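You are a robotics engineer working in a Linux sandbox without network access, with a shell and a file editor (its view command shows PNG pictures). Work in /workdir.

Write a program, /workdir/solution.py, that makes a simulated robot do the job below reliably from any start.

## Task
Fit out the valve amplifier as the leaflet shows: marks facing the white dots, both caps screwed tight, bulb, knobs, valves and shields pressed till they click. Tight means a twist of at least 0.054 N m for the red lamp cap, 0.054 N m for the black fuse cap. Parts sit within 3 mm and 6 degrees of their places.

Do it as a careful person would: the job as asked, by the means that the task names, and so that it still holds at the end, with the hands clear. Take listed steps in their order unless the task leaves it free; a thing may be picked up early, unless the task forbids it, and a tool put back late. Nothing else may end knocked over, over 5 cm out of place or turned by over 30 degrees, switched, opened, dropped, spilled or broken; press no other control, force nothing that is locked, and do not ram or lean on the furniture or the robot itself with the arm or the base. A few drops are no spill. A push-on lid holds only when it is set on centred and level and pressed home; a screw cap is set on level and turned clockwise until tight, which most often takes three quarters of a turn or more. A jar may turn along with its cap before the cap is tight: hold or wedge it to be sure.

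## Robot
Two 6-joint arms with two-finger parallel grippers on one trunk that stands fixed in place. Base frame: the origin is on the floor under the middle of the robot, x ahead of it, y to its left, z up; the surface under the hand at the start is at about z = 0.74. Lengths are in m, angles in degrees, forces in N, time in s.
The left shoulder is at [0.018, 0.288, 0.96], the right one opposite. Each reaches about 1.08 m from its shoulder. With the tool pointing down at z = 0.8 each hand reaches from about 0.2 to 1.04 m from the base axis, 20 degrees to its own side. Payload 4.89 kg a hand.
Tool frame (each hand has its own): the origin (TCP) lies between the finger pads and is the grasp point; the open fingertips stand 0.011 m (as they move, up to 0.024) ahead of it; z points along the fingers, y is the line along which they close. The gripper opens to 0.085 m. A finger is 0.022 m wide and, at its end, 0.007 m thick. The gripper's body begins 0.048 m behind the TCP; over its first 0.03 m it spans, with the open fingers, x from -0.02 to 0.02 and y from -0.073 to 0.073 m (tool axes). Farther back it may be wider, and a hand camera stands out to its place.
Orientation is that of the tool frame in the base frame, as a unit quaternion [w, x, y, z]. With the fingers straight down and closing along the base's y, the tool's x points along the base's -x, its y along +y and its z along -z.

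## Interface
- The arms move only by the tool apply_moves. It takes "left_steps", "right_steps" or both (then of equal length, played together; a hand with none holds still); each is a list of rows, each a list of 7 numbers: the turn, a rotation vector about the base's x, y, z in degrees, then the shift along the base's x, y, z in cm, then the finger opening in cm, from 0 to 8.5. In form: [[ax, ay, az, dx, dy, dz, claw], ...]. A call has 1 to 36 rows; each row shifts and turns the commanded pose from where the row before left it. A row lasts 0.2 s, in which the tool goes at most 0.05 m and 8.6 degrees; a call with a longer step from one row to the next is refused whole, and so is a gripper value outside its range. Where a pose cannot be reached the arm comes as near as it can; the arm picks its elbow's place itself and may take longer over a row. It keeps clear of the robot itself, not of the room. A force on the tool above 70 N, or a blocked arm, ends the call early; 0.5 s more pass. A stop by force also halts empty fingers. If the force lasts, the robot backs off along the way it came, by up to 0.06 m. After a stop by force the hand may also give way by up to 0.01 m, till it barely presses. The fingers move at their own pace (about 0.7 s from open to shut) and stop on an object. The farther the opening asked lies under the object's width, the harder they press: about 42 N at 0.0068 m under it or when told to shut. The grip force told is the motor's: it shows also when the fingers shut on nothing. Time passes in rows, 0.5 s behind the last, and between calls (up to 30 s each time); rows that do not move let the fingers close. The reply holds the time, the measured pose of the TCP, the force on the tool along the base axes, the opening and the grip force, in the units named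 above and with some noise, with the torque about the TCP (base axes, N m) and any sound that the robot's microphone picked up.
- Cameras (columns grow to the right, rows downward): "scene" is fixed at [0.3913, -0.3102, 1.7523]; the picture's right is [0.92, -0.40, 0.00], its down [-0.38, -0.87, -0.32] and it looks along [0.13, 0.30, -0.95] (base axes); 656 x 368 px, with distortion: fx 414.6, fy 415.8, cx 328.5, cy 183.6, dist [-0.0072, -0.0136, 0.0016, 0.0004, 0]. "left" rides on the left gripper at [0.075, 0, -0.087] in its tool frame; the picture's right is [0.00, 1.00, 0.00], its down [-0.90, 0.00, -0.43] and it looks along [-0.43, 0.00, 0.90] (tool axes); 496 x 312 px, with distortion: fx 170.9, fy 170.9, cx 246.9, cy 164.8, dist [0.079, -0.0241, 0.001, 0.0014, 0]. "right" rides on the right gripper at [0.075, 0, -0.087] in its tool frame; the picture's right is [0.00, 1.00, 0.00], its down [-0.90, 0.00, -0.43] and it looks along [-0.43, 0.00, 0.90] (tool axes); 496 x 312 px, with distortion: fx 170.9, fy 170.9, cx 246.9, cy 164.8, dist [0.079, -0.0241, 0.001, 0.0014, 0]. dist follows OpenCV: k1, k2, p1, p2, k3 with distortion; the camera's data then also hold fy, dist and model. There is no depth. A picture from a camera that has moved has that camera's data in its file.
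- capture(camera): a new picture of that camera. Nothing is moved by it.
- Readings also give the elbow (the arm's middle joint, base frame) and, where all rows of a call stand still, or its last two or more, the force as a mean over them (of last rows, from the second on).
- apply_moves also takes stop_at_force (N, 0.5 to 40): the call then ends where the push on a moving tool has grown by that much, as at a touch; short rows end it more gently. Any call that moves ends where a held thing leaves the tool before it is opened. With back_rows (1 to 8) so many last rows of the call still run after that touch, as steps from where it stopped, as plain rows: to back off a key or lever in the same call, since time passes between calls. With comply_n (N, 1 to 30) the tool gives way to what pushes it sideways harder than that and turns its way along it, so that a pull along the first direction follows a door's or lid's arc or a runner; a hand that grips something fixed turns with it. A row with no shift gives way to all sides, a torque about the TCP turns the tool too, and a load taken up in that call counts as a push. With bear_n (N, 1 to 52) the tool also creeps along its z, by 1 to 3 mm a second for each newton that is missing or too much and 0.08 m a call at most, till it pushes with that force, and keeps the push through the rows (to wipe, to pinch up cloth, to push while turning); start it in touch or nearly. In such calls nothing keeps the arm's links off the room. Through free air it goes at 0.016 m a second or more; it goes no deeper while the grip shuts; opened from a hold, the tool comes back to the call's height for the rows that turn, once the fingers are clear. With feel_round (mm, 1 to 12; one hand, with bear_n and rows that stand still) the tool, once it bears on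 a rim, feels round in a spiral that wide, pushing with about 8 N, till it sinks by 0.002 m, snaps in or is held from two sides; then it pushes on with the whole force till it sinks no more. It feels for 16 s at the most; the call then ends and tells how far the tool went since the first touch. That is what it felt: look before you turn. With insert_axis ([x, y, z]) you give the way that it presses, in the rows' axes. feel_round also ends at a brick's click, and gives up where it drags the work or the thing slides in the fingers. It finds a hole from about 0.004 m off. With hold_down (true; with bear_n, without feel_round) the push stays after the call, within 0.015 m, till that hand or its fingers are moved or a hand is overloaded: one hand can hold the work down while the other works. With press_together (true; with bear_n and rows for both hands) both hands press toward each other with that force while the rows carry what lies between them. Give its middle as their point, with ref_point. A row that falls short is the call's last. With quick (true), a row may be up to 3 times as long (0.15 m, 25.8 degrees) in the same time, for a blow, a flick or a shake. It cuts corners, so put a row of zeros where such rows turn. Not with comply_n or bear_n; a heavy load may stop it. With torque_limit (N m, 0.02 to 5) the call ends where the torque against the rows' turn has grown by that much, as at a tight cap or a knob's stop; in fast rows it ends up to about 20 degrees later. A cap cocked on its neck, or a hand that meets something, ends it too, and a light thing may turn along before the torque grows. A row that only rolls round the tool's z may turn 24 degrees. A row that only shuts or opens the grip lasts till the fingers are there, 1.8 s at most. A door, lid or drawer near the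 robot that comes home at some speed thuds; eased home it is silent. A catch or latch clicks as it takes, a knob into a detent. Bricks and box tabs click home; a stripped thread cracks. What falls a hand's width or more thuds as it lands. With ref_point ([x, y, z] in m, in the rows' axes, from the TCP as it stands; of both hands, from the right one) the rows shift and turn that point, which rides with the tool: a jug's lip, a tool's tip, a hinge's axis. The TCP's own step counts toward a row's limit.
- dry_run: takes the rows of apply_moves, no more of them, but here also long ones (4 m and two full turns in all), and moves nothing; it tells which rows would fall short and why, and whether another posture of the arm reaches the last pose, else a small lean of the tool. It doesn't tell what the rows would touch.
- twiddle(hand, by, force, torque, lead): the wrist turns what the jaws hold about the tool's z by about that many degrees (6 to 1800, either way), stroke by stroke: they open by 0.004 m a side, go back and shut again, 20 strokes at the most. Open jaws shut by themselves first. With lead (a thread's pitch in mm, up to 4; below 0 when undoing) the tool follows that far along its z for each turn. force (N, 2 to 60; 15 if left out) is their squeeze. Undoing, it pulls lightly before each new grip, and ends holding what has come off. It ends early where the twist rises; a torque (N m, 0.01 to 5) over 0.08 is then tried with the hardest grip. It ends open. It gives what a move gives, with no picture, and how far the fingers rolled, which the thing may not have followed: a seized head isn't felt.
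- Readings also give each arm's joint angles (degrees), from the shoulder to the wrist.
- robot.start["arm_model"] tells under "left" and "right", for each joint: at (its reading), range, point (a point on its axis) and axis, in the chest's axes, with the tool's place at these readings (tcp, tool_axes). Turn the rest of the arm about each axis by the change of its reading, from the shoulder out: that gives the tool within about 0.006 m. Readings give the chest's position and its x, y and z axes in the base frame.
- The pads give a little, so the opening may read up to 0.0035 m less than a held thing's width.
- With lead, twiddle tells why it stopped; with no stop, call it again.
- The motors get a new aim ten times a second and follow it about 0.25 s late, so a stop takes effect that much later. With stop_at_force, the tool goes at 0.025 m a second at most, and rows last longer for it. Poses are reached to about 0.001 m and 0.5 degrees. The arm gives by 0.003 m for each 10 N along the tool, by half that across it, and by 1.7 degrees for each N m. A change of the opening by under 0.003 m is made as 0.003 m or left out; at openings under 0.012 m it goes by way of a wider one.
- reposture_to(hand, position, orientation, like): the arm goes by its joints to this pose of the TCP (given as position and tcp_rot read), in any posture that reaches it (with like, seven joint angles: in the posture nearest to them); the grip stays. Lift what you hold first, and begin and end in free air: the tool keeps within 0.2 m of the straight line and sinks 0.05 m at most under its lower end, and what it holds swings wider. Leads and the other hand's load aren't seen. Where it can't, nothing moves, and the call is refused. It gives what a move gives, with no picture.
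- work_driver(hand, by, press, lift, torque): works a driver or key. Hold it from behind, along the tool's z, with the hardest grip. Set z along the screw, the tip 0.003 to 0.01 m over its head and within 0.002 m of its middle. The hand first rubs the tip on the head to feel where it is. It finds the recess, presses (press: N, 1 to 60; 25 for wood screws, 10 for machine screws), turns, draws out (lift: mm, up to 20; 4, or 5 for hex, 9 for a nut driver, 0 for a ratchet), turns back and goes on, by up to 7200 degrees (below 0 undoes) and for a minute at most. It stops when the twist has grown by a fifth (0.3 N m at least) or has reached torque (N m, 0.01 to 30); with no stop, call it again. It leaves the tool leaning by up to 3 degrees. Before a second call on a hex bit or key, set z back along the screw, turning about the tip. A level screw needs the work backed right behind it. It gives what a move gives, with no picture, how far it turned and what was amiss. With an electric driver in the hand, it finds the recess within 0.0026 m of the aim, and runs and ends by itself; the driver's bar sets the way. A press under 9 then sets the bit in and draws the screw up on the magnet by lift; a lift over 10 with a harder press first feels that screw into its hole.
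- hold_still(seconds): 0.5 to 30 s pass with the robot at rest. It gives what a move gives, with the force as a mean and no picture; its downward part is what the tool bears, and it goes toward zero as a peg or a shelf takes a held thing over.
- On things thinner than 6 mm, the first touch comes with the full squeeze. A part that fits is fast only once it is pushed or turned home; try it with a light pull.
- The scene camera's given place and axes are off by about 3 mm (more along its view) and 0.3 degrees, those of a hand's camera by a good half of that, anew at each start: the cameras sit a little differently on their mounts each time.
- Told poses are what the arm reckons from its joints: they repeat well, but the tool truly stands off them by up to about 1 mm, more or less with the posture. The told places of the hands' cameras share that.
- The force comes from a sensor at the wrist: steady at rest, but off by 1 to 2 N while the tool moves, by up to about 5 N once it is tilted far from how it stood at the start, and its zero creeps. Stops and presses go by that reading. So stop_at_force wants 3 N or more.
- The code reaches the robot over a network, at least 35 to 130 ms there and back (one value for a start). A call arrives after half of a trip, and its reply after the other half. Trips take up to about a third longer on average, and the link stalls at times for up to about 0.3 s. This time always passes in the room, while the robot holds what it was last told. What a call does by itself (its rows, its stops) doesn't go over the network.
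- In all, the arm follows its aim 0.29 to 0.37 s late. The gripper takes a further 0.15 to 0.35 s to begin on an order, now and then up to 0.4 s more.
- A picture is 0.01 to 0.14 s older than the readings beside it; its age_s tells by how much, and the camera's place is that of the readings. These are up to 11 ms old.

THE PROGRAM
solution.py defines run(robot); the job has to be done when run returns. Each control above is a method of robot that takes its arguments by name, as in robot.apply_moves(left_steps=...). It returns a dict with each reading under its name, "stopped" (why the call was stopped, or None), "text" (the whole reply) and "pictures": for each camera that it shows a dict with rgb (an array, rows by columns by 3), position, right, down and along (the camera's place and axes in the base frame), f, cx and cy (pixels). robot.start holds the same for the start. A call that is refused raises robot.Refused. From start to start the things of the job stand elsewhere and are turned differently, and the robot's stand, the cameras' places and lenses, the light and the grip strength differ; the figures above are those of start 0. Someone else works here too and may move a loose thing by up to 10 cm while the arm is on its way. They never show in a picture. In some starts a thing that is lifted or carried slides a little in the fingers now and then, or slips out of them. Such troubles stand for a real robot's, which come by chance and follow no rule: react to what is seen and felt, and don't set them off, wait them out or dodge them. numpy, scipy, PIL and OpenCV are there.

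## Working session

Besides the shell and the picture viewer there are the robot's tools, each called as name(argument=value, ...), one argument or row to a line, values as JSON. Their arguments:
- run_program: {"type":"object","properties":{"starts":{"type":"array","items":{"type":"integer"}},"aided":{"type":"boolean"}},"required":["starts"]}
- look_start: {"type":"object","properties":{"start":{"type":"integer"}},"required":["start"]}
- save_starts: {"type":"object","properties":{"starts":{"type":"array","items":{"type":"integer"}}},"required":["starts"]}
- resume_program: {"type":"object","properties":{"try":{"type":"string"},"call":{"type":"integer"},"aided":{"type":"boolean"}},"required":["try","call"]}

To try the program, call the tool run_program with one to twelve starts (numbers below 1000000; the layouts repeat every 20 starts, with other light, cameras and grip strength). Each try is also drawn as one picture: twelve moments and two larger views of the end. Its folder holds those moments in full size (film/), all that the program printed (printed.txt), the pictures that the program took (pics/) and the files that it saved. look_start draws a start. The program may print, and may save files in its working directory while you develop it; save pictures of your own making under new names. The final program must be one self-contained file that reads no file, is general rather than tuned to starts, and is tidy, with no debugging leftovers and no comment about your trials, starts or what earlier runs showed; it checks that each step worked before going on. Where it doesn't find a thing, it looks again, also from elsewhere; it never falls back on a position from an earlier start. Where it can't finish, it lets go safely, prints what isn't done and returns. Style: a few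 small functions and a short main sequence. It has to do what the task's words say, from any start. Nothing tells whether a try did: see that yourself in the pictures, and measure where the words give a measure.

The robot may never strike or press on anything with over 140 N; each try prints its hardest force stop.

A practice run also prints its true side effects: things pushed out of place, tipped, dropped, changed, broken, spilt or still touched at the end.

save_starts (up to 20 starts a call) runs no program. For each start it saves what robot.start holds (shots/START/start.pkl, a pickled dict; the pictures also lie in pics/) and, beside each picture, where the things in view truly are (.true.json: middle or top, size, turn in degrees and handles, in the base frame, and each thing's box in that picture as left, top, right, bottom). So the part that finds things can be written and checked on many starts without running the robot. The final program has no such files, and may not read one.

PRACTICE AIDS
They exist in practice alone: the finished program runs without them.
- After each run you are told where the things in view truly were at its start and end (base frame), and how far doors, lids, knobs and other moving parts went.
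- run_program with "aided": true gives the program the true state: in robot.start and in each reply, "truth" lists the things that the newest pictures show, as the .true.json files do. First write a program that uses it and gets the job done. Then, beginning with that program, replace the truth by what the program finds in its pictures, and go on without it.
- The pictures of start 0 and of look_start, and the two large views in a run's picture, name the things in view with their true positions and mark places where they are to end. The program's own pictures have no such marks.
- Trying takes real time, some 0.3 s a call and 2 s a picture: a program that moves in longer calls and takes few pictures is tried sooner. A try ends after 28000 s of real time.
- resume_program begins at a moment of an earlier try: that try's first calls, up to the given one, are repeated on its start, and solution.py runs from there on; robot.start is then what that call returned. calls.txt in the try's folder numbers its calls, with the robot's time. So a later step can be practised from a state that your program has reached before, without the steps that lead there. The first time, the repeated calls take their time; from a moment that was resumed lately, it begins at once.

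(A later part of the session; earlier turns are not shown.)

run_program(
  starts=[2,3,8,5,6,13,28,9],
  aided=true,
)

```text
start 2: the program ran to its end; ended at 2205 s after 932 calls; force stops 0; side effects: none; picture: runs/020_start2/film.png
truly, at the start (base frame, m): mains fuse middle [0.498, -0.223, 0.761], turned -95.0 degrees; small valve middle [0.587, 0.267, 0.75], turned -25.0 degrees; valve shield middle [0.625, -0.244, 0.755], turned -65.0 degrees; small valve middle [0.705, 0.194, 0.75], turned -82.0 degrees; valve shield middle [0.411, -0.229, 0.755], turned 8.0 degrees; small valve middle [0.539, 0.124, 0.75], turned -174.0 degrees; valve shield middle [0.701, -0.254, 0.755], turned -148.0 degrees; power valve middle [0.414, 0.232, 0.756], turned 114.0 degrees; power valve middle [0.381, 0.032, 0.756], turned 131.0 degrees; rectifier valve middle [0.386, -0.128, 0.756], turned -78.0 degrees; cream amplifier knob middle [0.455, -0.095, 0.749], turned 162.0 degrees; black amplifier knob middle [0.448, -0.151, 0.749], turned 153.0 degrees; black amplifier knob middle [0.544, -0.315, 0.749], turned -165.0 degrees; black amplifier knob middle [0.463, -0.005, 0.749], turned 141.0 degrees; cream amplifier knob middle [0.731, -0.156, 0.749], turned 35.0 degrees; pilot bulb middle [0.398, -0.348, 0.745], turned -69.0 degrees
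truly, at the end (base frame, m): small valve middle [0.594, -0.012, 0.818], turned -102.0 degrees; valve shield middle [0.594, 0.034, 0.82], turned 164.0 degrees; small valve middle [0.594, 0.081, 0.818], turned -175.0 degrees; valve shield middle [0.593, 0.08, 0.82], turned 164.0 degrees; small valve middle [0.593, 0.034, 0.818], turned 145.0 degrees; valve shield middle [0.595, -0.012, 0.82], turned 135.0 degrees; power valve middle [0.596, -0.114, 0.833], turned -95.0 degrees; power valve middle [0.598, -0.064, 0.833], turned -95.0 degrees; rectifier valve middle [0.598, -0.167, 0.839], turned -99.0 degrees; cream amplifier knob middle [0.54, -0.087, 0.802], turned -88.0 degrees; black amplifier knob middle [0.539, -0.045, 0.802], turned -89.0 degrees; black amplifier knob middle [0.538, 0.039, 0.802], turned -89.0 degrees; black amplifier knob middle [0.539, -0.003, 0.802], turned -88.0 degrees; cream amplifier knob middle [0.537, 0.081, 0.802], turned -89.0 degrees; red lamp cap middle [0.541, -0.13, 0.81], turned 93.0 degrees; black fuse cap middle [0.542, -0.173, 0.815], turned 98.0 degrees
Trouble: the arm was stopped on its way
Trouble: the fingers did not find the small valve
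Trouble: the stripe of the rectifier does not face its dot yet
Trouble: the stripe of the rectifier does not face its dot yet
Trouble: the stripe of the rectifier does not face its dot yet
Trouble: the stripe of the rectifier does not face its dot yet
Trouble: the stripe of the power valve does not face its dot yet
The amplifier is fitted out.

start 3: the program ran to its end; ended at 1809 s after 797 calls; force stops 0; side effects: none; picture: runs/020_start3/film.png
truly, at the start (base frame, m): small valve middle [0.445, -0.08, 0.75], turned -127.0 degrees; valve shield middle [0.498, -0.074, 0.755], turned -114.0 degrees; small valve middle [0.485, 0.27, 0.75], turned -6.0 degrees; valve shield middle [0.794, -0.009, 0.755], turned 154.0 degrees; small valve middle [0.682, 0.221, 0.778], turned -90.0 degrees; valve shield middle [0.656, -0.315, 0.755], turned -28.0 degrees; power valve middle [0.798, 0.121, 0.756], turned -85.0 degrees; power valve middle [0.741, 0.288, 0.756], turned 133.0 degrees; rectifier valve middle [0.745, 0.18, 0.756], turned -105.0 degrees; cream amplifier knob middle [0.559, -0.33, 0.749], turned -57.0 degrees; black amplifier knob middle [0.584, 0.293, 0.749], turned 119.0 degrees; black amplifier knob middle [0.547, -0.247, 0.749], turned -24.0 degrees; black amplifier knob middle [0.485, 0.142, 0.749], turned 69.0 degrees; cream amplifier knob middle [0.523, 0.087, 0.749], turned -84.0 degrees; pilot bulb middle [0.781, -0.179, 0.745], turned -5.0 degrees; red lamp cap middle [0.733, -0.271, 0.75], turned -50.0 degrees
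truly, at the end (base frame, m): small valve middle [0.646, 0.038, 0.818], turned 179.0 degrees; valve shield middle [0.646, 0.038, 0.82], turned -166.0 degrees; small valve middle [0.646, -0.008, 0.818], turned -178.0 degrees; valve shield middle [0.646, -0.008, 0.82], turned -165.0 degrees; small valve middle [0.646, 0.084, 0.818], turned -113.0 degrees; valve shield middle [0.646, 0.084, 0.82], turned 178.0 degrees; power valve middle [0.646, -0.06, 0.833], turned -89.0 degrees; power valve middle [0.646, -0.111, 0.833], turned -89.0 degrees; rectifier valve middle [0.646, -0.164, 0.838], turned -89.0 degrees; cream amplifier knob middle [0.59, -0.082, 0.802], turned -91.0 degrees; black amplifier knob middle [0.59, 0.044, 0.802], turned -89.0 degrees; black amplifier knob middle [0.59, -0.04, 0.802], turned -90.0 degrees; black amplifier knob middle [0.59, 0.002, 0.802], turned -89.0 degrees; cream amplifier knob middle [0.59, 0.086, 0.802], turned -89.0 degrees; red lamp cap middle [0.59, -0.125, 0.81], turned 91.0 degrees; black fuse cap middle [0.59, -0.168, 0.815], turned 94.0 degrees
The amplifier is fitted out.

start 8: the program ran to its end; ended at 2060 s after 802 calls; force stops 0; side effects: none; picture: runs/020_start8/film.png
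truly, at the start (base frame, m): mains fuse middle [0.679, -0.178, 0.761], turned -92.0 degrees; small valve middle [0.439, 0.329, 0.75], turned 146.0 degrees; valve shield middle [0.491, 0.095, 0.755], turned 174.0 degrees; small valve middle [0.776, 0.379, 0.75], turned 55.0 degrees; valve shield middle [0.6, -0.125, 0.755], turned -175.0 degrees; small valve middle [0.542, 0.444, 0.75], turned 155.0 degrees; valve shield middle [0.734, -0.102, 0.755], turned -10.0 degrees; power valve middle [0.465, 0.383, 0.756], turned 130.0 degrees; power valve middle [0.711, 0.466, 0.756], turned 142.0 degrees; rectifier valve middle [0.481, 0.222, 0.756], turned 6.0 degrees; cream amplifier knob middle [0.543, -0.127, 0.749], turned -133.0 degrees; black amplifier knob middle [0.514, 0.161, 0.749], turned 122.0 degrees; black amplifier knob middle [0.459, -0.04, 0.749], turned 95.0 degrees; black amplifier knob middle [0.773, 0.101, 0.749], turned 76.0 degrees; cream amplifier knob middle [0.464, -0.086, 0.749], turned -163.0 degrees; pilot bulb middle [0.77, -0.007, 0.745], turned 39.0 degrees
truly, at the end (base frame, m): small valve middle [0.646, 0.188, 0.818], turned 169.0 degrees; valve shield middle [0.646, 0.188, 0.82], turned -165.0 degrees; small valve middle [0.646, 0.234, 0.818], turned -167.0 degrees; valve shield middle [0.646, 0.142, 0.82], turned 164.0 degrees; small valve middle [0.646, 0.142, 0.818], turned 170.0 degrees; valve shield middle [0.646, 0.234, 0.82], turned 148.0 degrees; power valve middle [0.646, 0.039, 0.832], turned -87.0 degrees; power valve middle [0.646, 0.09, 0.833], turned -89.0 degrees; rectifier valve middle [0.646, -0.014, 0.839], turned -89.0 degrees; cream amplifier knob middle [0.59, 0.236, 0.802], turned -89.0 degrees; black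 amplifier knob middle [0.59, 0.194, 0.802], turned -91.0 degrees; black amplifier knob middle [0.59, 0.152, 0.802], turned -90.0 degrees; black amplifier knob middle [0.59, 0.11, 0.802], turned -91.0 degrees; cream amplifier knob middle [0.59, 0.068, 0.802], turned -90.0 degrees; red lamp cap middle [0.59, 0.025, 0.81], turned 86.0 degrees; black fuse cap middle [0.59, -0.018, 0.815], turned 91.0 degrees
truly, parts that move: brown flat box right lid wing turns from 90 (shut) to 0 (open) degrees: 0 at the start, 0 to 0 on the way, 0 at the end
Trouble: the fingers did not find the fuse cap
The amplifier is fitted out.

start 5: the program ran to its end; ended at 1964 s after 810 calls; force stops 0; side effects: none; picture: runs/020_start5/film.png
truly, at the start (base frame, m): mains fuse middle [0.575, -0.298, 0.761], turned -98.0 degrees; small valve middle [0.62, 0.205, 0.75], turned -121.0 degrees; valve shield middle [0.683, -0.379, 0.755], turned 89.0 degrees; small valve middle [0.748, -0.055, 0.75], turned 38.0 degrees; valve shield middle [0.446, -0.234, 0.755], turned -45.0 degrees; small valve middle [0.658, 0.138, 0.75], turned -102.0 degrees; valve shield middle [0.492, -0.381, 0.755], turned -48.0 degrees; power valve middle [0.383, -0.014, 0.756], turned -146.0 degrees; power valve middle [0.377, 0.059, 0.756], turned -145.0 degrees; rectifier valve middle [0.389, 0.12, 0.756], turned 128.0 degrees; cream amplifier knob middle [0.586, -0.367, 0.749], turned -134.0 degrees; black amplifier knob middle [0.452, -0.132, 0.749], turned -156.0 degrees; black amplifier knob middle [0.389, -0.162, 0.749], turned -165.0 degrees; black amplifier knob middle [0.461, 0.02, 0.749], turned -164.0 degrees; cream amplifier knob middle [0.743, 0.037, 0.749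], turned -149.0 degrees; pilot bulb middle [0.409, -0.296, 0.745], turned 175.0 degrees
truly, at the end (base frame, m): small valve middle [0.596, -0.012, 0.818], turned -145.0 degrees; valve shield middle [0.596, -0.058, 0.82], turned -164.0 degrees; small valve middle [0.596, 0.034, 0.818], turned -123.0 degrees; valve shield middle [0.596, -0.012, 0.82], turned 168.0 degrees; small valve middle [0.596, -0.058, 0.818], turned -170.0 degrees; valve shield middle [0.596, 0.034, 0.82], turned -176.0 degrees; power valve middle [0.596, -0.161, 0.832], turned -88.0 degrees; power valve middle [0.596, -0.11, 0.833], turned -88.0 degrees; rectifier valve middle [0.596, -0.214, 0.839], turned -87.0 degrees; cream amplifier knob middle [0.54, -0.132, 0.802], turned -90.0 degrees; black amplifier knob middle [0.54, -0.048, 0.802], turned -89.0 degrees; black amplifier knob middle [0.54, -0.006, 0.802], turned -90.0 degrees; black amplifier knob middle [0.54, -0.09, 0.802], turned -89.0 degrees; cream amplifier knob middle [0.54, 0.036, 0.802], turned -91.0 degrees; red lamp cap middle [0.54, -0.175, 0.81], turned 92.0 degrees; black fuse cap middle [0.54, -0.218, 0.815], turned 97.0 degrees
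The amplifier is fitted out.

start 6: the program ran to its end; ended at 1970 s after 872 calls; force stops 0; side effects: none; picture: runs/020_start6/film.png
truly, at the start (base frame, m): mains fuse middle [0.563, -0.169, 0.761], turned -96.0 degrees; small valve middle [0.456, 0.027, 0.75], turned -102.0 degrees; valve shield middle [0.684, -0.223, 0.755], turned -125.0 degrees; small valve middle [0.562, 0.379, 0.75], turned 156.0 degrees; valve shield middle [0.765, -0.209, 0.755], turned 169.0 degrees; small valve middle [0.715, 0.394, 0.75], turned -148.0 degrees; valve shield middle [0.485, -0.103, 0.755], turned 69.0 degrees; power valve middle [0.507, 0.089, 0.756], turned 52.0 degrees; power valve middle [0.409, 0.184, 0.755], turned -51.0 degrees; rectifier valve middle [0.73, 0.274, 0.756], turned 47.0 degrees; cream amplifier knob middle [0.458, 0.191, 0.749], turned 13.0 degrees; black amplifier knob middle [0.624, 0.397, 0.749], turned 176.0 degrees; black amplifier knob middle [0.791, -0.087, 0.749], turned 0.0 degrees; black amplifier knob middle [0.779, 0.078, 0.749], turned -117.0 degrees; cream amplifier knob middle [0.516, 0.029, 0.749], turned 95.0 degrees; pilot bulb middle [0.692, -0.163, 0.745], turned 175.0 degrees
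truly, at the end (base frame, m): small valve middle [0.646, 0.184, 0.818], turned 178.0 degrees; valve shield middle [0.646, 0.138, 0.82], turned -165.0 degrees; small valve middle [0.646, 0.092, 0.818], turned 122.0 degrees; valve shield middle [0.646, 0.092, 0.82], turned 166.0 degrees; small valve middle [0.646, 0.138, 0.818], turned 178.0 degrees; valve shield middle [0.646, 0.184, 0.82], turned 176.0 degrees; power valve middle [0.644, 0.04, 0.833], turned -88.0 degrees; power valve middle [0.647, -0.011, 0.833], turned -87.0 degrees; rectifier valve middle [0.646, -0.064, 0.839], turned -91.0 degrees; cream amplifier knob middle [0.59, 0.018, 0.802], turned -90.0 degrees; black amplifier knob middle [0.59, 0.102, 0.802], turned -90.0 degrees; black amplifier knob middle [0.59, 0.144, 0.802], turned -90.0 degrees; black amplifier knob middle [0.59, 0.06, 0.802], turned -89.0 degrees; cream amplifier knob middle [0.59, 0.186, 0.802], turned -89.0 degrees; red lamp cap middle [0.59, -0.025, 0.81], turned 99.0 degrees; black fuse cap middle [0.59, -0.068, 0.815], turned 92.0 degrees
Trouble: the rectifier is not in its seat
The amplifier is fitted out.

start 13: the program ran to its end; ended at 1872 s after 785 calls; force stops 0; side effects: none; picture: runs/020_start13/film.png
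truly, at the start (base frame, m): small valve middle [0.606, 0.382, 0.75], turned -152.0 degrees; valve shield middle [0.736, -0.192, 0.755], turned -119.0 degrees; small valve middle [0.66, 0.407, 0.75], turned 15.0 degrees; valve shield middle [0.926, -0.24, 0.755], turned 152.0 degrees; small valve middle [0.539, 0.196, 0.75], turned 4.0 degrees; valve shield middle [0.657, -0.23, 0.755], turned 98.0 degrees; power valve middle [0.76, 0.27, 0.756], turned 138.0 degrees; power valve middle [0.516, 0.291, 0.756], turned 156.0 degrees; rectifier valve middle [0.474, -0.022, 0.756], turned 17.0 degrees; cream amplifier knob middle [0.488, 0.04, 0.749], turned 25.0 degrees; black amplifier knob middle [0.822, 0.187, 0.749], turned 11.0 degrees; black amplifier knob middle [0.561, -0.046, 0.749], turned -168.0 degrees; black amplifier knob middle [0.561, -0.185, 0.749], turned -149.0 degrees; cream amplifier knob middle [0.837, 0.061, 0.749], turned -17.0 degrees; pilot bulb middle [0.836, -0.054, 0.745], turned -168.0 degrees; red lamp cap middle [0.548, -0.131, 0.75], turned -62.0 degrees
truly, at the end (base frame, m): small valve middle [0.696, 0.184, 0.818], turned 177.0 degrees; valve shield middle [0.696, 0.184, 0.82], turned 163.0 degrees; small valve middle [0.696, 0.138, 0.818], turned -178.0 degrees; valve shield middle [0.696, 0.092, 0.82], turned 152.0 degrees; small valve middle [0.696, 0.092, 0.818], turned -169.0 degrees; valve shield middle [0.696, 0.138, 0.819], turned -177.0 degrees; power valve middle [0.696, 0.04, 0.833], turned -88.0 degrees; power valve middle [0.696, -0.011, 0.833], turned -87.0 degrees; rectifier valve middle [0.696, -0.064, 0.839], turned -89.0 degrees; cream amplifier knob middle [0.64, 0.018, 0.802], turned -91.0 degrees; black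 amplifier knob middle [0.64, 0.06, 0.802], turned -89.0 degrees; black amplifier knob middle [0.64, 0.144, 0.802], turned -89.0 degrees; black amplifier knob middle [0.64, 0.102, 0.802], turned -90.0 degrees; cream amplifier knob middle [0.64, 0.186, 0.802], turned -90.0 degrees; red lamp cap middle [0.64, -0.025, 0.81], turned 91.0 degrees; black fuse cap middle [0.64, -0.068, 0.815], turned 94.0 degrees
The amplifier is fitted out.

start 28: the program ran to its end; ended at 1938 s after 817 calls; force stops 0; side effects: none; picture: runs/020_start28/film.png
truly, at the start (base frame, m): mains fuse middle [0.679, -0.178, 0.761], turned -92.0 degrees; small valve middle [0.439, 0.329, 0.75], turned 146.0 degrees; valve shield middle [0.491, 0.095, 0.755], turned 174.0 degrees; small valve middle [0.776, 0.379, 0.75], turned 55.0 degrees; valve shield middle [0.6, -0.125, 0.755], turned -175.0 degrees; small valve middle [0.542, 0.444, 0.75], turned 155.0 degrees; valve shield middle [0.734, -0.102, 0.755], turned -10.0 degrees; power valve middle [0.465, 0.383, 0.756], turned 130.0 degrees; power valve middle [0.711, 0.466, 0.756], turned 142.0 degrees; rectifier valve middle [0.481, 0.222, 0.756], turned 6.0 degrees; cream amplifier knob middle [0.543, -0.127, 0.749], turned -133.0 degrees; black amplifier knob middle [0.514, 0.161, 0.749], turned 122.0 degrees; black amplifier knob middle [0.459, -0.04, 0.749], turned 95.0 degrees; black amplifier knob middle [0.773, 0.101, 0.749], turned 76.0 degrees; cream amplifier knob middle [0.464, -0.086, 0.749], turned -163.0 degrees; pilot bulb middle [0.77, -0.007, 0.745], turned 39.0 degrees
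truly, at the end (base frame, m): small valve middle [0.646, 0.188, 0.818], turned -159.0 degrees; valve shield middle [0.646, 0.188, 0.82], turned -178.0 degrees; small valve middle [0.646, 0.234, 0.818], turned -169.0 degrees; valve shield middle [0.646, 0.234, 0.82], turned 177.0 degrees; small valve middle [0.646, 0.142, 0.818], turned -124.0 degrees; valve shield middle [0.646, 0.142, 0.82], turned 127.0 degrees; power valve middle [0.646, 0.039, 0.833], turned -90.0 degrees; power valve middle [0.646, 0.09, 0.832], turned -90.0 degrees; rectifier valve middle [0.646, -0.014, 0.839], turned -89.0 degrees; cream amplifier knob middle [0.59, 0.068, 0.802], turned -91.0 degrees; black amplifier knob middle [0.59, 0.194, 0.802], turned -90.0 degrees; black amplifier knob middle [0.59, 0.152, 0.802], turned -89.0 degrees; black amplifier knob middle [0.59, 0.11, 0.802], turned -89.0 degrees; cream amplifier knob middle [0.59, 0.236, 0.802], turned -90.0 degrees; red lamp cap middle [0.59, 0.025, 0.81], turned 96.0 degrees; black fuse cap middle [0.59, -0.018, 0.815], turned 95.0 degrees
Trouble: the fingers did not find the bulb
The amplifier is fitted out.

start 9: the program ran to its end; ended at 1931 s after 863 calls; force stops 0; side effects: none; picture: runs/020_start9/film.png
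truly, at the start (base frame, m): mains fuse middle [0.579, -0.31, 0.761], turned -75.0 degrees; small valve middle [0.471, 0.29, 0.75], turned -119.0 degrees; valve shield middle [0.418, -0.026, 0.755], turned -79.0 degrees; small valve middle [0.735, 0.114, 0.75], turned 169.0 degrees; valve shield middle [0.411, -0.156, 0.755], turned -79.0 degrees; small valve middle [0.399, 0.034, 0.75], turned -38.0 degrees; valve shield middle [0.741, -0.184, 0.755], turned -161.0 degrees; power valve middle [0.741, 0.049, 0.756], turned -169.0 degrees; power valve middle [0.73, 0.209, 0.756], turned 84.0 degrees; rectifier valve middle [0.604, 0.307, 0.756], turned -71.0 degrees; cream amplifier knob middle [0.597, -0.233, 0.749], turned 125.0 degrees; black amplifier knob middle [0.449, -0.212, 0.749], turned -105.0 degrees; black amplifier knob middle [0.742, -0.011, 0.749], turned 68.0 degrees; black amplifier knob middle [0.417, 0.236, 0.749], turned -99.0 degrees; cream amplifier knob middle [0.476, 0.188, 0.749], turned -42.0 degrees; pilot bulb middle [0.75, -0.273, 0.745], turned -82.0 degrees
truly, at the end (base frame, m): small valve middle [0.596, 0.084, 0.818], turned -179.0 degrees; valve shield middle [0.596, -0.008, 0.82], turned 177.0 degrees; small valve middle [0.596, -0.008, 0.818], turned -171.0 degrees; valve shield middle [0.596, 0.084, 0.82], turned -165.0 degrees; small valve middle [0.596, 0.038, 0.818], turned -123.0 degrees; valve shield middle [0.596, 0.038, 0.82], turned 73.0 degrees; power valve middle [0.597, -0.06, 0.833], turned -89.0 degrees; power valve middle [0.596, -0.111, 0.833], turned -90.0 degrees; rectifier valve middle [0.596, -0.164, 0.839], turned -89.0 degrees; cream amplifier knob middle [0.54, -0.082, 0.802], turned -90.0 degrees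; black amplifier knob middle [0.54, -0.04, 0.802], turned -90.0 degrees; black amplifier knob middle [0.54, 0.002, 0.802], turned -89.0 degrees; black amplifier knob middle [0.54, 0.044, 0.802], turned -90.0 degrees; cream amplifier knob middle [0.54, 0.086, 0.802], turned -90.0 degrees; red lamp cap middle [0.54, -0.125, 0.81], turned 92.0 degrees; black fuse cap middle [0.54, -0.168, 0.815], turned 94.0 degrees
Trouble: the fingers did not find the cream knob
Trouble: the shield has left the fingers
Trouble: the arm was stopped on its way
The amplifier is fitted out.
```

```bash
cd /workdir; grep -B7 -A12 -m1 "SAYS Trouble: the arm was stopped" runs/020_start2/log.txt | cut -c1-250; grep  "^CAL\|^SAYS\|^ROLL\|^STRIPE" runs/020_start2/log.txt | cut -c1-120
```

```text
  #370 L 1  t 961.1 [0.5686, 0.2815, 0.7723] F [0.3, -0.5, -1.5] w 0.0296 0.0 
  #371 L 1  t 962.0 [0.5686, 0.2815, 0.7723] F [0.6, -0.1, -1.4] w 0.0296 0.2 
  #372 L 2  t 964.5 [0.5686, 0.2815, 0.7723] F [0.3, -0.4, -1.0] w 0.0208 36.5 
  #373 L 4  t 966.0 [0.568, 0.2816, 0.8019] F [0.2, -0.9, -1.6] w 0.0208 36.0 
HELD small valve 20.8 [-12.9   0.   18.9]
LAY small valve
  #374 L 33  t 969.7 [0.5174, 0.1385, 0.8557] F [-0.9, 1.0, -2.1] w 0.0124 0.2 row15 the held thing left the tool
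SAYS Trouble: the arm was stopped on its way call 374
  #375 L 2  t 971.0 [0.5173, 0.1384, 0.8554] F [-0.5, 1.3, -1.7] w 0.0208 0.0 
  #376 L 3  t 972.3 [0.5173, 0.1384, 0.8957] F [-0.8, 1.0, -2.0] w 0.0208 0.0 
  #377 L 11  t 975.3 [0.5702, 0.1917, 0.8227] F [-0.9, -0.3, 0.0] w 0.0208 0.1 
  #378 pic left
INSPECT 21 small valve [0.517 0.138] h-27 fit0.81 -> 
  #379 L 5  t 980.9 [0.5956, 0.1818, 0.8229] F [-1.3, -0.2, 0.0] w 0.0208 0.1 
  #380 pic left
INSPECT 22 small valve [0.542 0.129] h183 fit0.81 -> small valve [0.54  0.129] h-175 fit0.80 err[ 0.5 -3.4] yaw-88.0
ROLL small valve [0.54  0.129] h-175 fit0.80
  #381 L 22  t 991.0 [0.5398, 0.1349, 0.7951] F [-0.7, -0.4, 0.1] w 0.0 29.7 
  #382 L 14 {'stop_at_force': 3} t 994.3 [0.5401, 0.1346, 0.7846] F [-0.6, -0.6, 0.5] w 0.0 29.9 row13 FSTOP
TIPS small valve touch -83.6 *
CAL left [ 0.5961 -0.0399 -0.1335] [   2.   -31.1 -113.7] [-0.2   0.06  0.22]
CAL right [ 0.5958 -0.0398 -0.0959] [   1.7  -29.4 -111.7] [-0.14 -0.18  0.18]
SAYS Trouble: the arm was stopped on its way call 374
ROLL small valve [0.54  0.129] h-175 fit0.80
SAYS Trouble: the fingers did not find the small valve call 421
ROLL small valve [0.512 0.186] h79 fit0.63
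SAYS Trouble: the shield is the wrong way round call 548
SAYS Trouble: the shield is the wrong way round call 572
SAYS Trouble: the shield is the wrong way round call 674
STRIPE 47 hand-0 146.5 [(-34.0, 2)]
STRIPE 48 hand-0 None [(-1.0, 2)]
SAYS Trouble: the stripe of the rectifier does not face its dot yet call 750
STRIPE 49 hand-0 147.6 [(-1.0, 3)]
STRIPE 50 hand0 143.8 [(32.0, 3)]
STRIPE 51 hand36 None [(69.0, 3)]
SAYS Trouble: the stripe of the rectifier does not face its dot yet call 762
STRIPE 52 hand0 148.5 [(69.0, 4)]
STRIPE 53 hand-0 None [(100.0, 3)]
SAYS Trouble: the stripe of the rectifier does not face its dot yet call 774
STRIPE 54 hand-0 146.8 [(100.0, 3)]
STRIPE 55 hand-0 143.2 [(134.0, 3)]
STRIPE 56 hand36 179.6 [(171.0, 3)]
SAYS Trouble: the stripe of the rectifier does not face its dot yet call 791
STRIPE 57 hand-0 -175.6 [(171.0, 3)]
STRIPE 58 hand-0 175.7 [(166.0, 4)]
STRIPE 59 hand4 -179.3 [(170.0, 4)]
STRIPE 61 hand0 145.9 [(-14.0, 2)]
STRIPE 62 hand-0 None [(20.0, 3)]
SAYS Trouble: the stripe of the power valve does not face its dot yet call 852
STRIPE 63 hand-0 None [(20.0, 4)]
STRIPE 64 hand65 None [(20.0, 4)]
STRIPE 65 hand125 None [(20.0, 4)]
STRIPE 66 hand-65 None [(20.0, 4)]
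STRIPE 67 hand-130 4.5 [(20.0, 4)]
STRIPE 68 hand0 -158.9 [(-164.0, 4)]
STRIPE 69 hand-21 178.4 [(175.0, 4)]
STRIPE 71 hand-0 None [(94.0, 1)]
STRIPE 72 hand65 None [(94.0, 1)]
STRIPE 73 hand129 None [(94.0, 1)]
STRIPE 74 hand-65 101.5 [(94.0, 1)]
STRIPE 75 hand0 176.7 [(173.0, 3)]
STRIPE 76 hand3 179.7 [(176.0, 3)]
SAYS The amplifier is fitted out. call 932
```

```bash
cd /workdir && sed -n '/^ROLL small valve \[0.54/,/^DONE small/p' runs/020_start2/log.txt | grep -v "L 1  t\|R 1  t\| pic " | cut -c1-200 | head -75
```

```text
ROLL small valve [0.54  0.129] h-175 fit0.80
  #381 L 22  t 991.0 [0.5398, 0.1349, 0.7951] F [-0.7, -0.4, 0.1] w 0.0 29.7 
  #382 L 14 {'stop_at_force': 3} t 994.3 [0.5401, 0.1346, 0.7846] F [-0.6, -0.6, 0.5] w 0.0 29.9 row13 FSTOP
TIPS small valve touch -83.6 *
  #383 L 16 {'bear_n': 3} t 998.3 [0.5408, 0.1202, 0.7848] F [-5.6, 34.6, 2.2] w 0.0 30.4 
  #384 L 7  t 1000.4 [0.5415, 0.1155, 0.8105] F [-1.6, 16.0, -9.9] w 0.0 29.5 
  #385 L 23  t 1005.8 [0.5962, 0.1628, 0.828] F [-1.2, -0.3, -0.3] w 0.0 29.7 
INSPECT 23 small valve [0.542 0.116] h-175 fit0.80 -> small valve [0.541 0.124] h-179 fit0.81 err[-0.1  0.5] yaw-88.0
PICK left small valve [0.541 0.124] h-179 fit0.81 yaw-269 tilt7 open58.0
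  #387 L 11  t 1013.8 [0.541, 0.1273, 0.8082] F [-1.1, 0.0, -0.5] w 0.0584 0.1 
  #389 L 9 {'stop_at_force': 6} t 1017.4 [0.5411, 0.1274, 0.7662] F [-0.8, 0.1, -0.6] w 0.0584 0.0 
  #392 L 2  t 1021.5 [0.541, 0.1272, 0.7634] F [-0.7, 0.1, -0.5] w 0.0528 35.2 
  #393 L 4  t 1023.1 [0.5408, 0.1274, 0.7927] F [-1.0, 0.2, -1.3] w 0.0528 35.8 
HELD small valve 52.8 [  1.2 -26.5  13.2]
LAY small valve
  #394 L 12  t 1026.4 [0.4398, -0.0256, 0.7758] F [-0.8, 0.3, -0.8] w 0.0528 35.5 
  #395 L 20 {'stop_at_force': 3} t 1030.0 [0.4401, -0.0256, 0.7632] F [-0.6, 0.0, -0.4] w 0.0528 35.7 row15 FSTOP
  #396 L 2  t 1031.5 [0.4401, -0.0256, 0.7633] F [-0.6, 0.3, -0.5] w 0.0616 0.0 
  #397 L 3  t 1032.9 [0.4394, -0.0255, 0.8028] F [-0.8, 0.1, -1.1] w 0.0616 0.0 
  #398 L 23  t 1038.3 [0.4926, -0.0808, 0.8241] F [-1.0, 0.2, -0.1] w 0.0616 0.2 
INSPECT 24 small valve [ 0.44  -0.028] h180 fit0.81 -> small valve [ 0.441 -0.029] h-177 fit0.88 err[ 0.6 -0.1] yaw-89.0
  #400 L 28  t 1048.0 [0.2795, 0.8195, 1.049] F [-1.1, -0.2, -0.6] w 0.0616 0.0 
  #401 R 25  t 1053.8 [0.4754, -0.0585, 0.8237] F [0.4, -0.1, 0.3] w 0.0272 0.1 
INSPECT 25 small valve [ 0.4  -0.06] h21 fit0.69 -> 
  #403 R 10  t 1059.6 [0.4952, 0.0231, 0.8234] F [0.2, -0.9, 0.7] w 0.0272 0.0 
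INSPECT 26 small valve [ 0.442 -0.03 ] h181 fit0.80 -> small valve [ 0.44  -0.029] h-179 fit0.86 err[-0.5  0.2] yaw-89.0
  #405 R 10  t 1065.2 [0.4625, -0.065, 0.8231] F [0.5, -0.1, 0.6] w 0.0272 0.0 
INSPECT 27 small valve [ 0.387 -0.065] h95 fit0.72 -> small valve [ 0.389 -0.064] h93 fit0.74
PICK right small valve [ 0.389 -0.064] h93 fit0.74 yaw93 tilt38 open34.8
  #407 R 18  t 1073.1 [0.3883, -0.0522, 0.811] F [1.0, -1.5, -0.2] w 0.0352 0.0 
  #412 R 9 {'stop_at_force': 6} t 1079.5 [0.388, -0.0515, 0.7709] F [1.5, -0.9, 1.0] w 0.0352 0.5 
  #417 R 2  t 1084.9 [0.3881, -0.0527, 0.7664] F [1.2, -0.7, 1.3] w 0.0324 36.7 
  #418 R 2  t 1086.8 [0.3881, -0.0527, 0.7664] F [1.0, -0.9, 0.7] w 0.0352 0.0 
  #419 R 5  t 1088.5 [0.3882, -0.0522, 0.8123] F [0.8, -0.4, 0.2] w 0.0352 0.1 
  #420 R 18  t 1093.0 [0.4635, -0.0628, 0.8231] F [-0.2, -0.6, 0.4] w 0.0352 0.2 
INSPECT 28 small valve [ 0.389 -0.064] h93 fit0.74 -> 
SAYS Trouble: the fingers did not find the small valve call 421
  #422 R 17  t 1101.3 [0.4412, 0.0436, 0.8231] F [0.7, -0.9, 0.5] w 0.0352 0.1 
INSPECT 29 small valve [ 0.442 -0.031] h3 fit0.76 -> small valve [ 0.439 -0.029] h-179 fit0.85 err[-0.8  0. ] yaw-89.0
PICK right small valve [ 0.439 -0.029] h-179 fit0.85 yaw-179 tilt0 open34.8
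  #424 R 17  t 1108.7 [0.4388, -0.0291, 0.81] F [0.7, 1.1, 0.2] w 0.0352 0.1 
  #425 R 9 {'stop_at_force': 6} t 1111.3 [0.439, -0.0294, 0.7691] F [-0.1, -0.2, 1.1] w 0.0352 0.1 
  #431 R 2  t 1118.1 [0.439, -0.0278, 0.7651] F [0.3, -0.2, 0.3] w 0.0208 28.1 
  #432 R 4  t 1119.7 [0.4391, -0.0279, 0.7944] F [0.4, -0.1, 0.4] w 0.0208 28.3 
HELD small valve 20.8 [26.7  0.  14.7]
LAY small valve
  #433 R 11  t 1122.8 [0.4461, -0.0124, 0.7782] F [0.8, -0.2, 1.2] w 0.0208 28.9 
  #434 R 20 {'stop_at_force': 3} t 1126.5 [0.4461, -0.0121, 0.7646] F [0.5, -0.4, 1.4] w 0.0208 28.4 row16 FSTOP
  #435 R 2  t 1128.1 [0.4461, -0.0121, 0.7646] F [0.4, -0.4, 1.0] w 0.0292 0.1 
  #436 R 3  t 1129.5 [0.446, -0.0122, 0.8042] F [0.7, 0.4, 0.0] w 0.0292 0.1 
  #437 R 11  t 1132.5 [0.4455, 0.0628, 0.8233] F [0.6, -0.7, 0.7] w 0.0292 0.1 
INSPECT 30 small valve [ 0.446 -0.012] h135 fit0.85 -> small valve [ 0.45  -0.009] h135 fit0.85 err[0.  0.2] yaw-135.0
PICK right small valve [ 0.45  -0.009] h135 fit0.85 yaw135 tilt38 open34.8
  #439 R 12  t 1138.5 [0.4393, 0.002, 0.8121] F [1.6, -0.6, -0.7] w 0.0352 0.1 
  #444 R 9 {'stop_at_force': 6} t 1145.0 [0.4396, 0.0023, 0.7702] F [1.3, -1.8, 1.0] w 0.0352 0.1 
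  #450 R 2  t 1152.2 [0.4381, 0.0022, 0.7666] F [1.4, -0.9, 0.1] w 0.0204 36.5 
  #451 R 4  t 1153.8 [0.4381, 0.002, 0.7965] F [1.4, -1.0, -0.6] w 0.0204 36.7 
HELD small valve 20.4 [23.8 -0.  39. ]
  #452 R 28  t 1160.2 [0.5795, 0.037, 0.8577] F [1.3, -1.0, 0.1] w 0.0204 36.3 
  #454 R 12 {'stop_at_force': 4} t 1163.2 [0.5795, 0.0428, 0.841] F [2.0, -0.8, 0.9] w 0.0204 36.1 row7 FSTOP
  #457 R 13 {'stop_at_force': 4} t 1167.6 [0.5798, 0.0383, 0.8408] F [1.5, -1.0, 0.6] w 0.0204 36.4 row9 FSTOP
  #458 R 5 {'bear_n': 17} t 1169.4 [0.5793, 0.0382, 0.8405] F [0.8, -2.2, 17.0] w 0.0204 36.5 
  #459 R 5 {'bear_n': 17, 'feel_round': 3} t 1176.7 [0.5777, 0.0339, 0.8337] F [1.9, -0.8, 0.5] w 0.0204 36.1 the right tool went since the first touch: [-0.0017, -0.0043, -0.0068] | heard: snap | row
SET small valve r in4.3 touch[-0.3  4.7  7.3]*T(-0,5,6,0) touch[0.  0.2 6.1]T(-0,0,6,0) bear17[0.3 0.3 6.1]T(-0,0,6,1) feel17[-1.7 -4.3 -0.9]*T(-2,-4,0,0)
  #460 R 2  t 1178.0 [0.5777, 0.0339, 0.8337] F [1.3, -1.0, -0.5] w 0.0284 0.0 
  #461 R 3  t 1179.4 [0.5778, 0.034, 0.8732] F [1.1, -0.7, -0.8] w 0.0284 0.0 
DONE small valve
```

View /workdir/runs/020_start2/film.png

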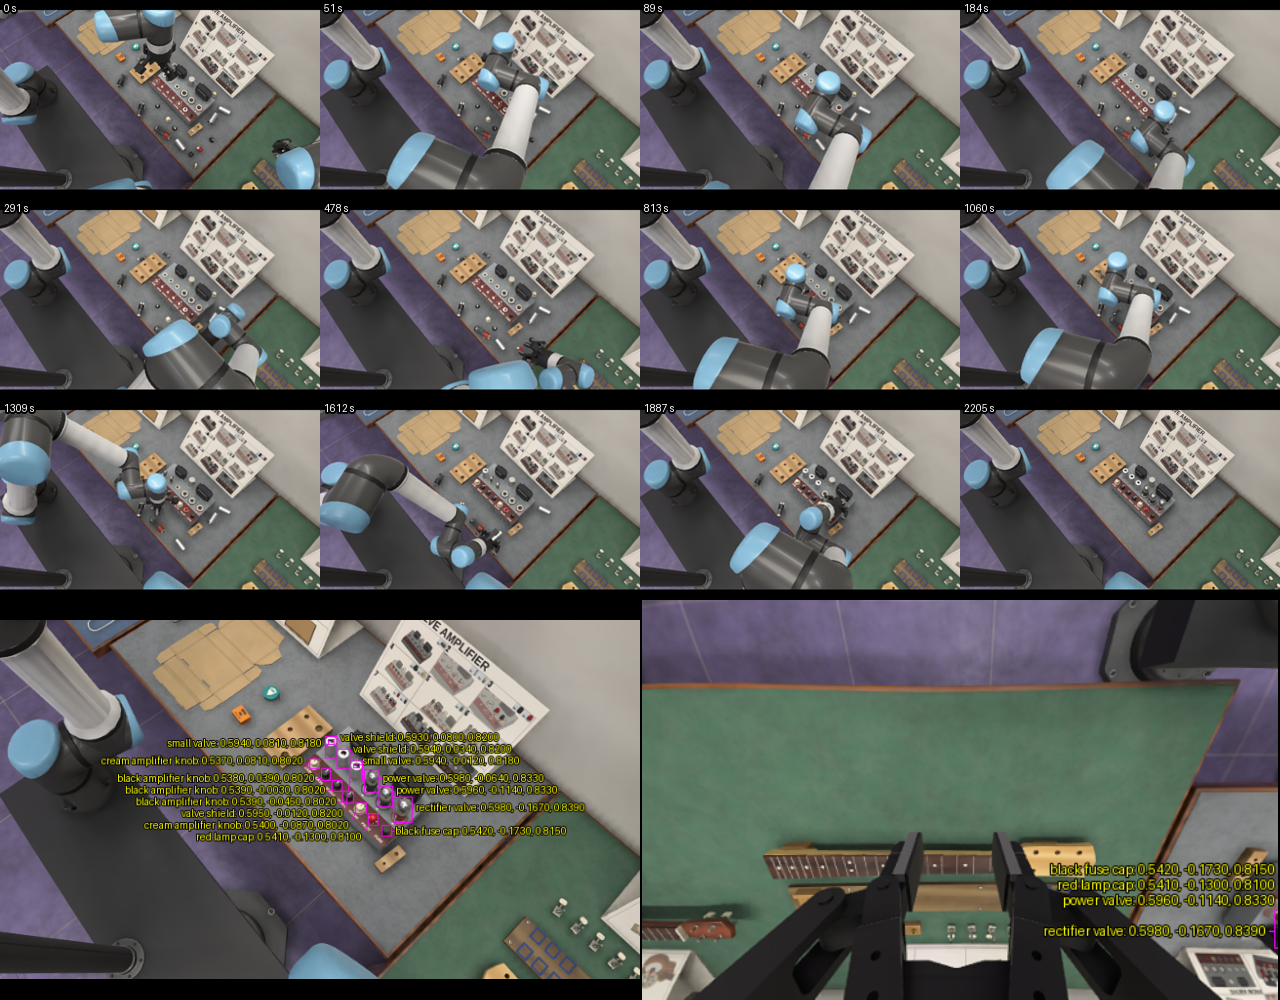

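```bash
cd /workdir && grep -B4 -A7 "SAYS Trouble: the \(arm was\|shield has left\)" runs/020_start9/log.txt | cut -c1-200; echo ======; sed -n '/^FIT 15/,/^DONE rect/p' runs/020_start6/log.txt | grep -v "L 1  t\|R 1  t\| pic " | cut -c1-220 | head -60
```

```text
  #546 R 1  t 1324.8 [0.7425, -0.1862, 0.7692] F [-0.5, 1.1, 0.0] w 0.0425 0.0 
  #547 R 1  t 1325.7 [0.7423, -0.1862, 0.7704] F [-0.4, 1.0, 0.3] w 0.0425 0.1 
  #548 R 2  t 1327.7 [0.7423, -0.1861, 0.7704] F [-0.3, 0.9, 0.2] w 0.0288 21.3 
  #549 R 4  t 1329.1 [0.7422, -0.1862, 0.8] F [-0.5, 1.0, -0.3] w 0.0216 0.5 row4 the held thing left the tool
SAYS Trouble: the shield has left the fingers call 549
  #550 R 2  t 1330.3 [0.7422, -0.1862, 0.8] F [-0.4, 0.9, -0.4] w 0.0292 0.1 
  #551 R 3  t 1331.6 [0.7418, -0.1862, 0.8399] F [-0.7, 0.3, -0.4] w 0.0292 0.0 
  #552 R 7  t 1333.7 [0.742, -0.2611, 0.8231] F [-0.8, -0.5, -0.5] w 0.0292 0.0 
  #553 pic right
INSPECT 29 shield [ 0.742 -0.186] h93 fit0.88 -> shield [ 0.746 -0.18 ] h91 fit0.88 err[-0.   0.6] yaw3.0
PICK right shield [ 0.746 -0.18 ] h91 fit0.88 yaw91 tilt0 open42.6
  #554 R 29  t 1342.1 [0.7479, -0.1934, 0.812] F [-0.6, 0.2, 0.0] w 0.0425 0.1 
--
  #597 R 4  t 1430.2 [0.4339, -0.0832, 0.7963] F [-0.4, 1.0, -0.7] w 0.0288 28.0 
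HELD shield 28.8 [34.4 -0.  41.3]
  #598 R 25  t 1431.4 [0.4336, -0.0833, 0.8896] F [-1.0, 0.2, -0.2] w 0.0202 0.1 row4 the held thing left the tool
SET shield r in4.5
SAYS Trouble: the arm was stopped on its way call 598
  #599 R 2  t 1432.8 [0.4338, -0.0834, 0.8893] F [-0.8, 0.7, -0.3] w 0.0281 0.1 
  #600 R 3  t 1434.1 [0.4336, -0.0835, 0.9296] F [-0.7, 0.3, -1.1] w 0.0281 0.1 
  #601 R 18  t 1438.4 [0.5089, -0.0833, 0.8232] F [-0.7, 0.5, 0.0] w 0.0281 0.0 
  #602 pic right
INSPECT 32 shield [ 0.434 -0.083] h91 fit0.90 -> 
  #603 R 5  t 1442.2 [0.4805, -0.1009, 0.8229] F [-1.3, 0.1, -0.1] w 0.0281 0.0 
  #604 pic right
======
FIT 15 rectifier call 612 t 1478.1
  #613 R 29  t 1484.7 [0.2801, -0.8206, 1.0506] F [1.3, 1.2, -0.5] w 0.0 29.3 
  #614 L 24  t 1490.2 [0.8053, 0.2728, 0.8226] F [0.2, 1.7, 0.8] w 0.0296 0.0 
INSPECT 34 rectifier [0.729 0.274] h229 fit0.88 -> rectifier [0.732 0.279] h-133 fit0.91 err[2.  5.5] yaw47.0
PICK left rectifier [0.732 0.279] h-133 fit0.91 yaw-133 tilt0 open46.6
  #616 L 22  t 1497.5 [0.7387, 0.2875, 0.8105] F [0.5, 1.6, 0.6] w 0.0467 0.0 
  #619 L 9 {'stop_at_force': 6} t 1501.7 [0.7397, 0.2881, 0.7679] F [-0.4, 1.3, 1.0] w 0.0467 0.0 
  #623 L 2  t 1506.0 [0.74, 0.2869, 0.7639] F [0.2, 1.8, 1.4] w 0.0327 27.6 
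  #624 L 4  t 1507.5 [0.7398, 0.2872, 0.7941] F [0.3, 1.7, 0.3] w 0.0327 27.8 
HELD rectifier 32.7 [35.6 -0.   7.5]
LAY rectifier
  #625 L 36  t 1515.5 [0.525, 0.0181, 0.8923] F [0.4, 1.9, 0.3] w 0.0327 28.3 
  #626 L 8  t 1517.8 [0.4986, -0.015, 0.776] F [-0.1, 1.9, 0.9] w 0.0327 27.8 
  #627 L 20 {'stop_at_force': 3} t 1521.4 [0.4987, -0.0148, 0.7641] F [-0.2, 1.3, 1.8] w 0.0327 28.3 row15 FSTOP
  #628 L 2  t 1522.8 [0.4987, -0.0148, 0.7641] F [-0.4, 1.3, 1.7] w 0.041 0.0 
  #629 L 3  t 1524.1 [0.4986, -0.0149, 0.804] F [0.0, 1.8, 0.5] w 0.041 0.1 
  #630 L 17  t 1528.3 [0.5424, 0.0475, 0.8226] F [-0.6, 1.3, 0.9] w 0.041 0.2 
INSPECT 35 rectifier [ 0.49  -0.006] h135 fit0.91 -> rectifier [ 0.491 -0.005] h137 fit0.92 err[ 3.1 -2.1] yaw46.0
PICK left rectifier [ 0.491 -0.005] h137 fit0.92 yaw137 tilt45 open46.6
  #632 L 18  t 1534.5 [0.4726, 0.0123, 0.8107] F [2.0, -0.4, 4.1] w 0.0464 0.1 
  #637 L 9 {'stop_at_force': 6} t 1540.4 [0.4731, 0.0126, 0.7685] F [3.0, 0.0, 4.2] w 0.0464 0.1 
  #639 L 2  t 1542.8 [0.472, 0.0133, 0.7648] F [2.6, -0.3, 4.3] w 0.0327 28.1 
  #640 L 4  t 1544.3 [0.4719, 0.0134, 0.7949] F [2.3, -0.4, 2.7] w 0.0327 28.0 
HELD rectifier 32.7 [45.6  0.  57.6]
  #641 L 29  t 1550.8 [0.6366, -0.064, 0.8923] F [3.2, 0.9, 1.1] w 0.0327 28.2 
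  #643 L 12 {'stop_at_force': 4} t 1554.8 [0.6374, -0.0591, 0.8724] F [3.1, 0.7, 2.3] w 0.0327 28.4 row12 FSTOP
  #646 L 19 {'stop_at_force': 4} t 1559.3 [0.6372, -0.0635, 0.8696] F [3.4, 0.2, 1.7] w 0.0327 27.9 row11 FSTOP
SET rectifier l in9.4 touch[0.1 4.2 9.1]*T(0,4,12,1) touch[-0.1 -0.5  9.4]T(0,0,10,0)
  #647 L 2  t 1561.2 [0.6372, -0.0635, 0.8697] F [2.9, 0.7, 1.6] w 0.0403 0.0 
  #648 L 3  t 1562.5 [0.6371, -0.0632, 0.9097] F [2.9, 0.6, 1.1] w 0.0403 0.1 
  #649 L 11  t 1565.4 [0.6462, -0.0633, 0.9178] F [0.3, 1.9, 1.1] w 0.0403 0.0 
  #654 L 6 {'stop_at_force': 6} t 1570.7 [0.6461, -0.0628, 0.8876] F [0.4, 1.5, 1.5] w 0.0403 0.1 
STRIPE 36 hand-0 None [(94.0, 4)]
  #661 L 9  t 1577.6 [0.6458, -0.0631, 0.887] F [0.1, 1.8, 1.1] w 0.0403 0.0 
STRIPE 37 hand65 None [(94.0, 4)]
  #663 L 9  t 1580.2 [0.6453, -0.0624, 0.8866] F [0.0, 1.6, 1.0] w 0.0403 0.0 
STRIPE 38 hand130 -27.2 []
  #665 L 36  t 1588.1 [0.6456, -0.0624, 0.8867] F [0.3, 1.9, 0.8] w 0.0403 0.1 
  #666 L 7  t 1590.2 [0.6453, -0.0625, 0.887] F [-0.1, 1.9, 0.8] w 0.0403 0.2 
  #667 L 2  t 1591.6 [0.6453, -0.0626, 0.887] F [0.0, 1.6, 0.6] w 0.0255 0.0 
SAYS Trouble: the rectifier is not in its seat call 667
  #668 L 30  t 1598.4 [0.5313, 0.3611, 0.9142] F [-0.2, 1.3, 0.8] w 0.0255 0.1 
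  #670 L 8  t 1600.8 [0.691, 0.3602, 0.9129] F [-0.2, 2.0, 0.6] w 0.0255 0.0 
  #672 L 9  t 1603.3 [0.8605, 0.3607, 0.9124] F [0.1, 1.4, 0.7] w 0.0255 0.1 
  #674 L 14  t 1606.9 [0.5323, 0.1603, 0.9138] F [-0.1, 2.0, 0.5] w 0.0255 0.0 
  #676 L 8  t 1609.3 [0.691, 0.1603, 0.9129] F [-0.3, 1.6, 0.8] w 0.0255 0.0 
  #678 L 9  t 1611.9 [0.8605, 0.1603, 0.9126] F [-0.2, 1.8, 0.8] w 0.0255 0.1 
  #680 L 27  t 1618.1 [0.2811, 0.8206, 1.0511] F [0.3, 1.5, 0.9] w 0.0255 0.1 
  #681 R 25  t 1623.8 [0.5304, -0.0386, 0.9123] F [0.1, -0.1, -0.7] w 0.0 29.0 
  #683 R 9  t 1626.3 [0.6913, -0.0399, 0.9126] F [0.0, 1.2, 0.4] w 0.0 28.4 
  #685 R 18  t 1630.7 [0.7725, 0.034, 0.9127] F [0.4, 0.4, -0.6] w 0.0 28.9 
  #687 R 18  t 1635.1 [0.5297, -0.2397, 0.9125] F [0.1, 1.2, -0.7] w 0.0 28.1 
  #689 R 9  t 1637.7 [0.6909, -0.2403, 0.9131] F [0.1, 0.5, 0.1] w 0.0 29.5 
  #691 R 9  t 1640.3 [0.8607, -0.2395, 0.9126] F [0.4, 0.7, -0.8] w 0.0 28.5 
SURVEY 3 weak: []
  #693 R 9  t 1651.9 [0.7114, -0.1427, 0.8241] F [0.5, 0.5, -0.3] w 0.0 28.5 
INSPECT 39 rectifier [ 0.636 -0.143] h285 fit0.84 -> rectifier [ 0.635 -0.136] h-75 fit0.89 err[-1.4  5.9] yaw-164.0
PICK right rectifier [ 0.635 -0.136] h-75 fit0.89 yaw-75 tilt0 open46.6
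  #695 R 15  t 1657.5 [0.6322, -0.1255, 0.8086] F [0.4, 1.0, -0.3] w 0.0467 0.0 
  #700 R 9 {'stop_at_force': 6} t 1663.5 [0.6324, -0.1247, 0.7686] F [-0.3, 1.1, 0.3] w 0.0467 0.1 
```

```bash
cd /workdir && cat ins.py; cat sv.py | head -30
```

```text
from sv import *
K={k.kind.name:k.kind for k in SEATS}
def lv(f):
    d=pickle.load(open(f,'rb')); pic,pose,op,at,axes=d['view']
    v=View(pic,Pose(*pose),op,np.zeros(6),None); v.at,v.axes=at,axes; d['v']=v
    d['parts']=[Part(K[p[0]],*p[1:]) for p in d.get('parts',[])]; return d
def crop(v,p,res=.0004,m=.012):
    a=np.arange(-p.kind.length/2-m,p.kind.length/2+m,res); c=np.arange(-p.kind.radius-.006,p.kind.radius+.006,res)
    P=p.middle+a[None,:,None]*level(p.heading)+c[:,None,None]*level(p.heading+90)
    im=cv2.remap(v.rgb,v.project(P).astype(np.float32),None,cv2.INTER_CUBIC); return (im*110/np.median(im[[0,1,-2,-1]])).clip(0,255)
def sheet(ims,cols,f='v/a.png'):
    h,w=max(i.shape[0] for i in ims),max(i.shape[1] for i in ims)
    ims=[np.pad(i,((0,h+2-i.shape[0]),(0,w+2-i.shape[1]),(0,0))) for i in ims]
    while len(ims)%cols: ims.append(ims[0]*0)
    save(f,np.vstack([np.hstack(ims[i:i+cols]) for i in range(0,len(ims),cols)]))
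if __name__=='__main__':
    ims=[]
    for f in sorted(glob.glob(sys.argv[1]+'/insp*.pkl')):
        d=lv(f)
        for p in d['parts']:
            if p.kind.name in sys.argv[2].split(','):
                im=np.ascontiguousarray(crop(d['v'],p)); cv2.putText(im,f.split('start')[1].replace('/insp_',':')[:-4]+f' h{p.heading:.0f}',(2,10),0,.35,(255,255,0),1); ims.append(im)
    sheet(ims[:int(sys.argv[4]) if len(sys.argv)>4 else 99],int(sys.argv[3]))
import pickle,sys,glob,numpy as np,cv2
from sol import *
def load(f):
    d=pickle.load(open(f,'rb')); vs=[]
    for pic,pose,op,at,axes in d['views']:
        v=View(pic,Pose(*pose),op,np.zeros(6),None); v.at,v.axes=at,axes; vs.append(v)
    return Frame(*d['amp']),vs,d['truth']
def save(f,rgb): cv2.imwrite(f,np.ascontiguousarray(np.clip(rgb,0,255)[...,::-1]).astype(np.uint8))
def mosaic(amp,vs,z=.75,res=.001):
    u=np.arange(.3,-.3,-res); v=np.arange(.55,-.55,-res); P=amp.point(u[:,None],v,z)
    out=np.zeros(P.shape,np.float32); best=np.full(P.shape[:2],9.)
    for w in vs:
        rgb,free=w.sample(P,w.rgb,w.free); d=np.linalg.norm((P-w.at)[...,:2],axis=-1)+(free<.99)*9
        m=d<best; out[m]=rgb[m]; best[m]=d[m]
    return out
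if __name__=='__main__':
    amp,vs,T=load(sys.argv[1]); save('v/a.png',mosaic(amp,vs,res=.0008))
    ims=[(w.rgb*(1+(1-w.free[...,None])*np.array([1.5,0,0])))[::-1,::-1] for w in vs]
    while len(ims)%3: ims.append(ims[0]*0)
    save('v/b.png',np.vstack([np.hstack(ims[i:i+3]) for i in range(0,len(ims),3)]))
```

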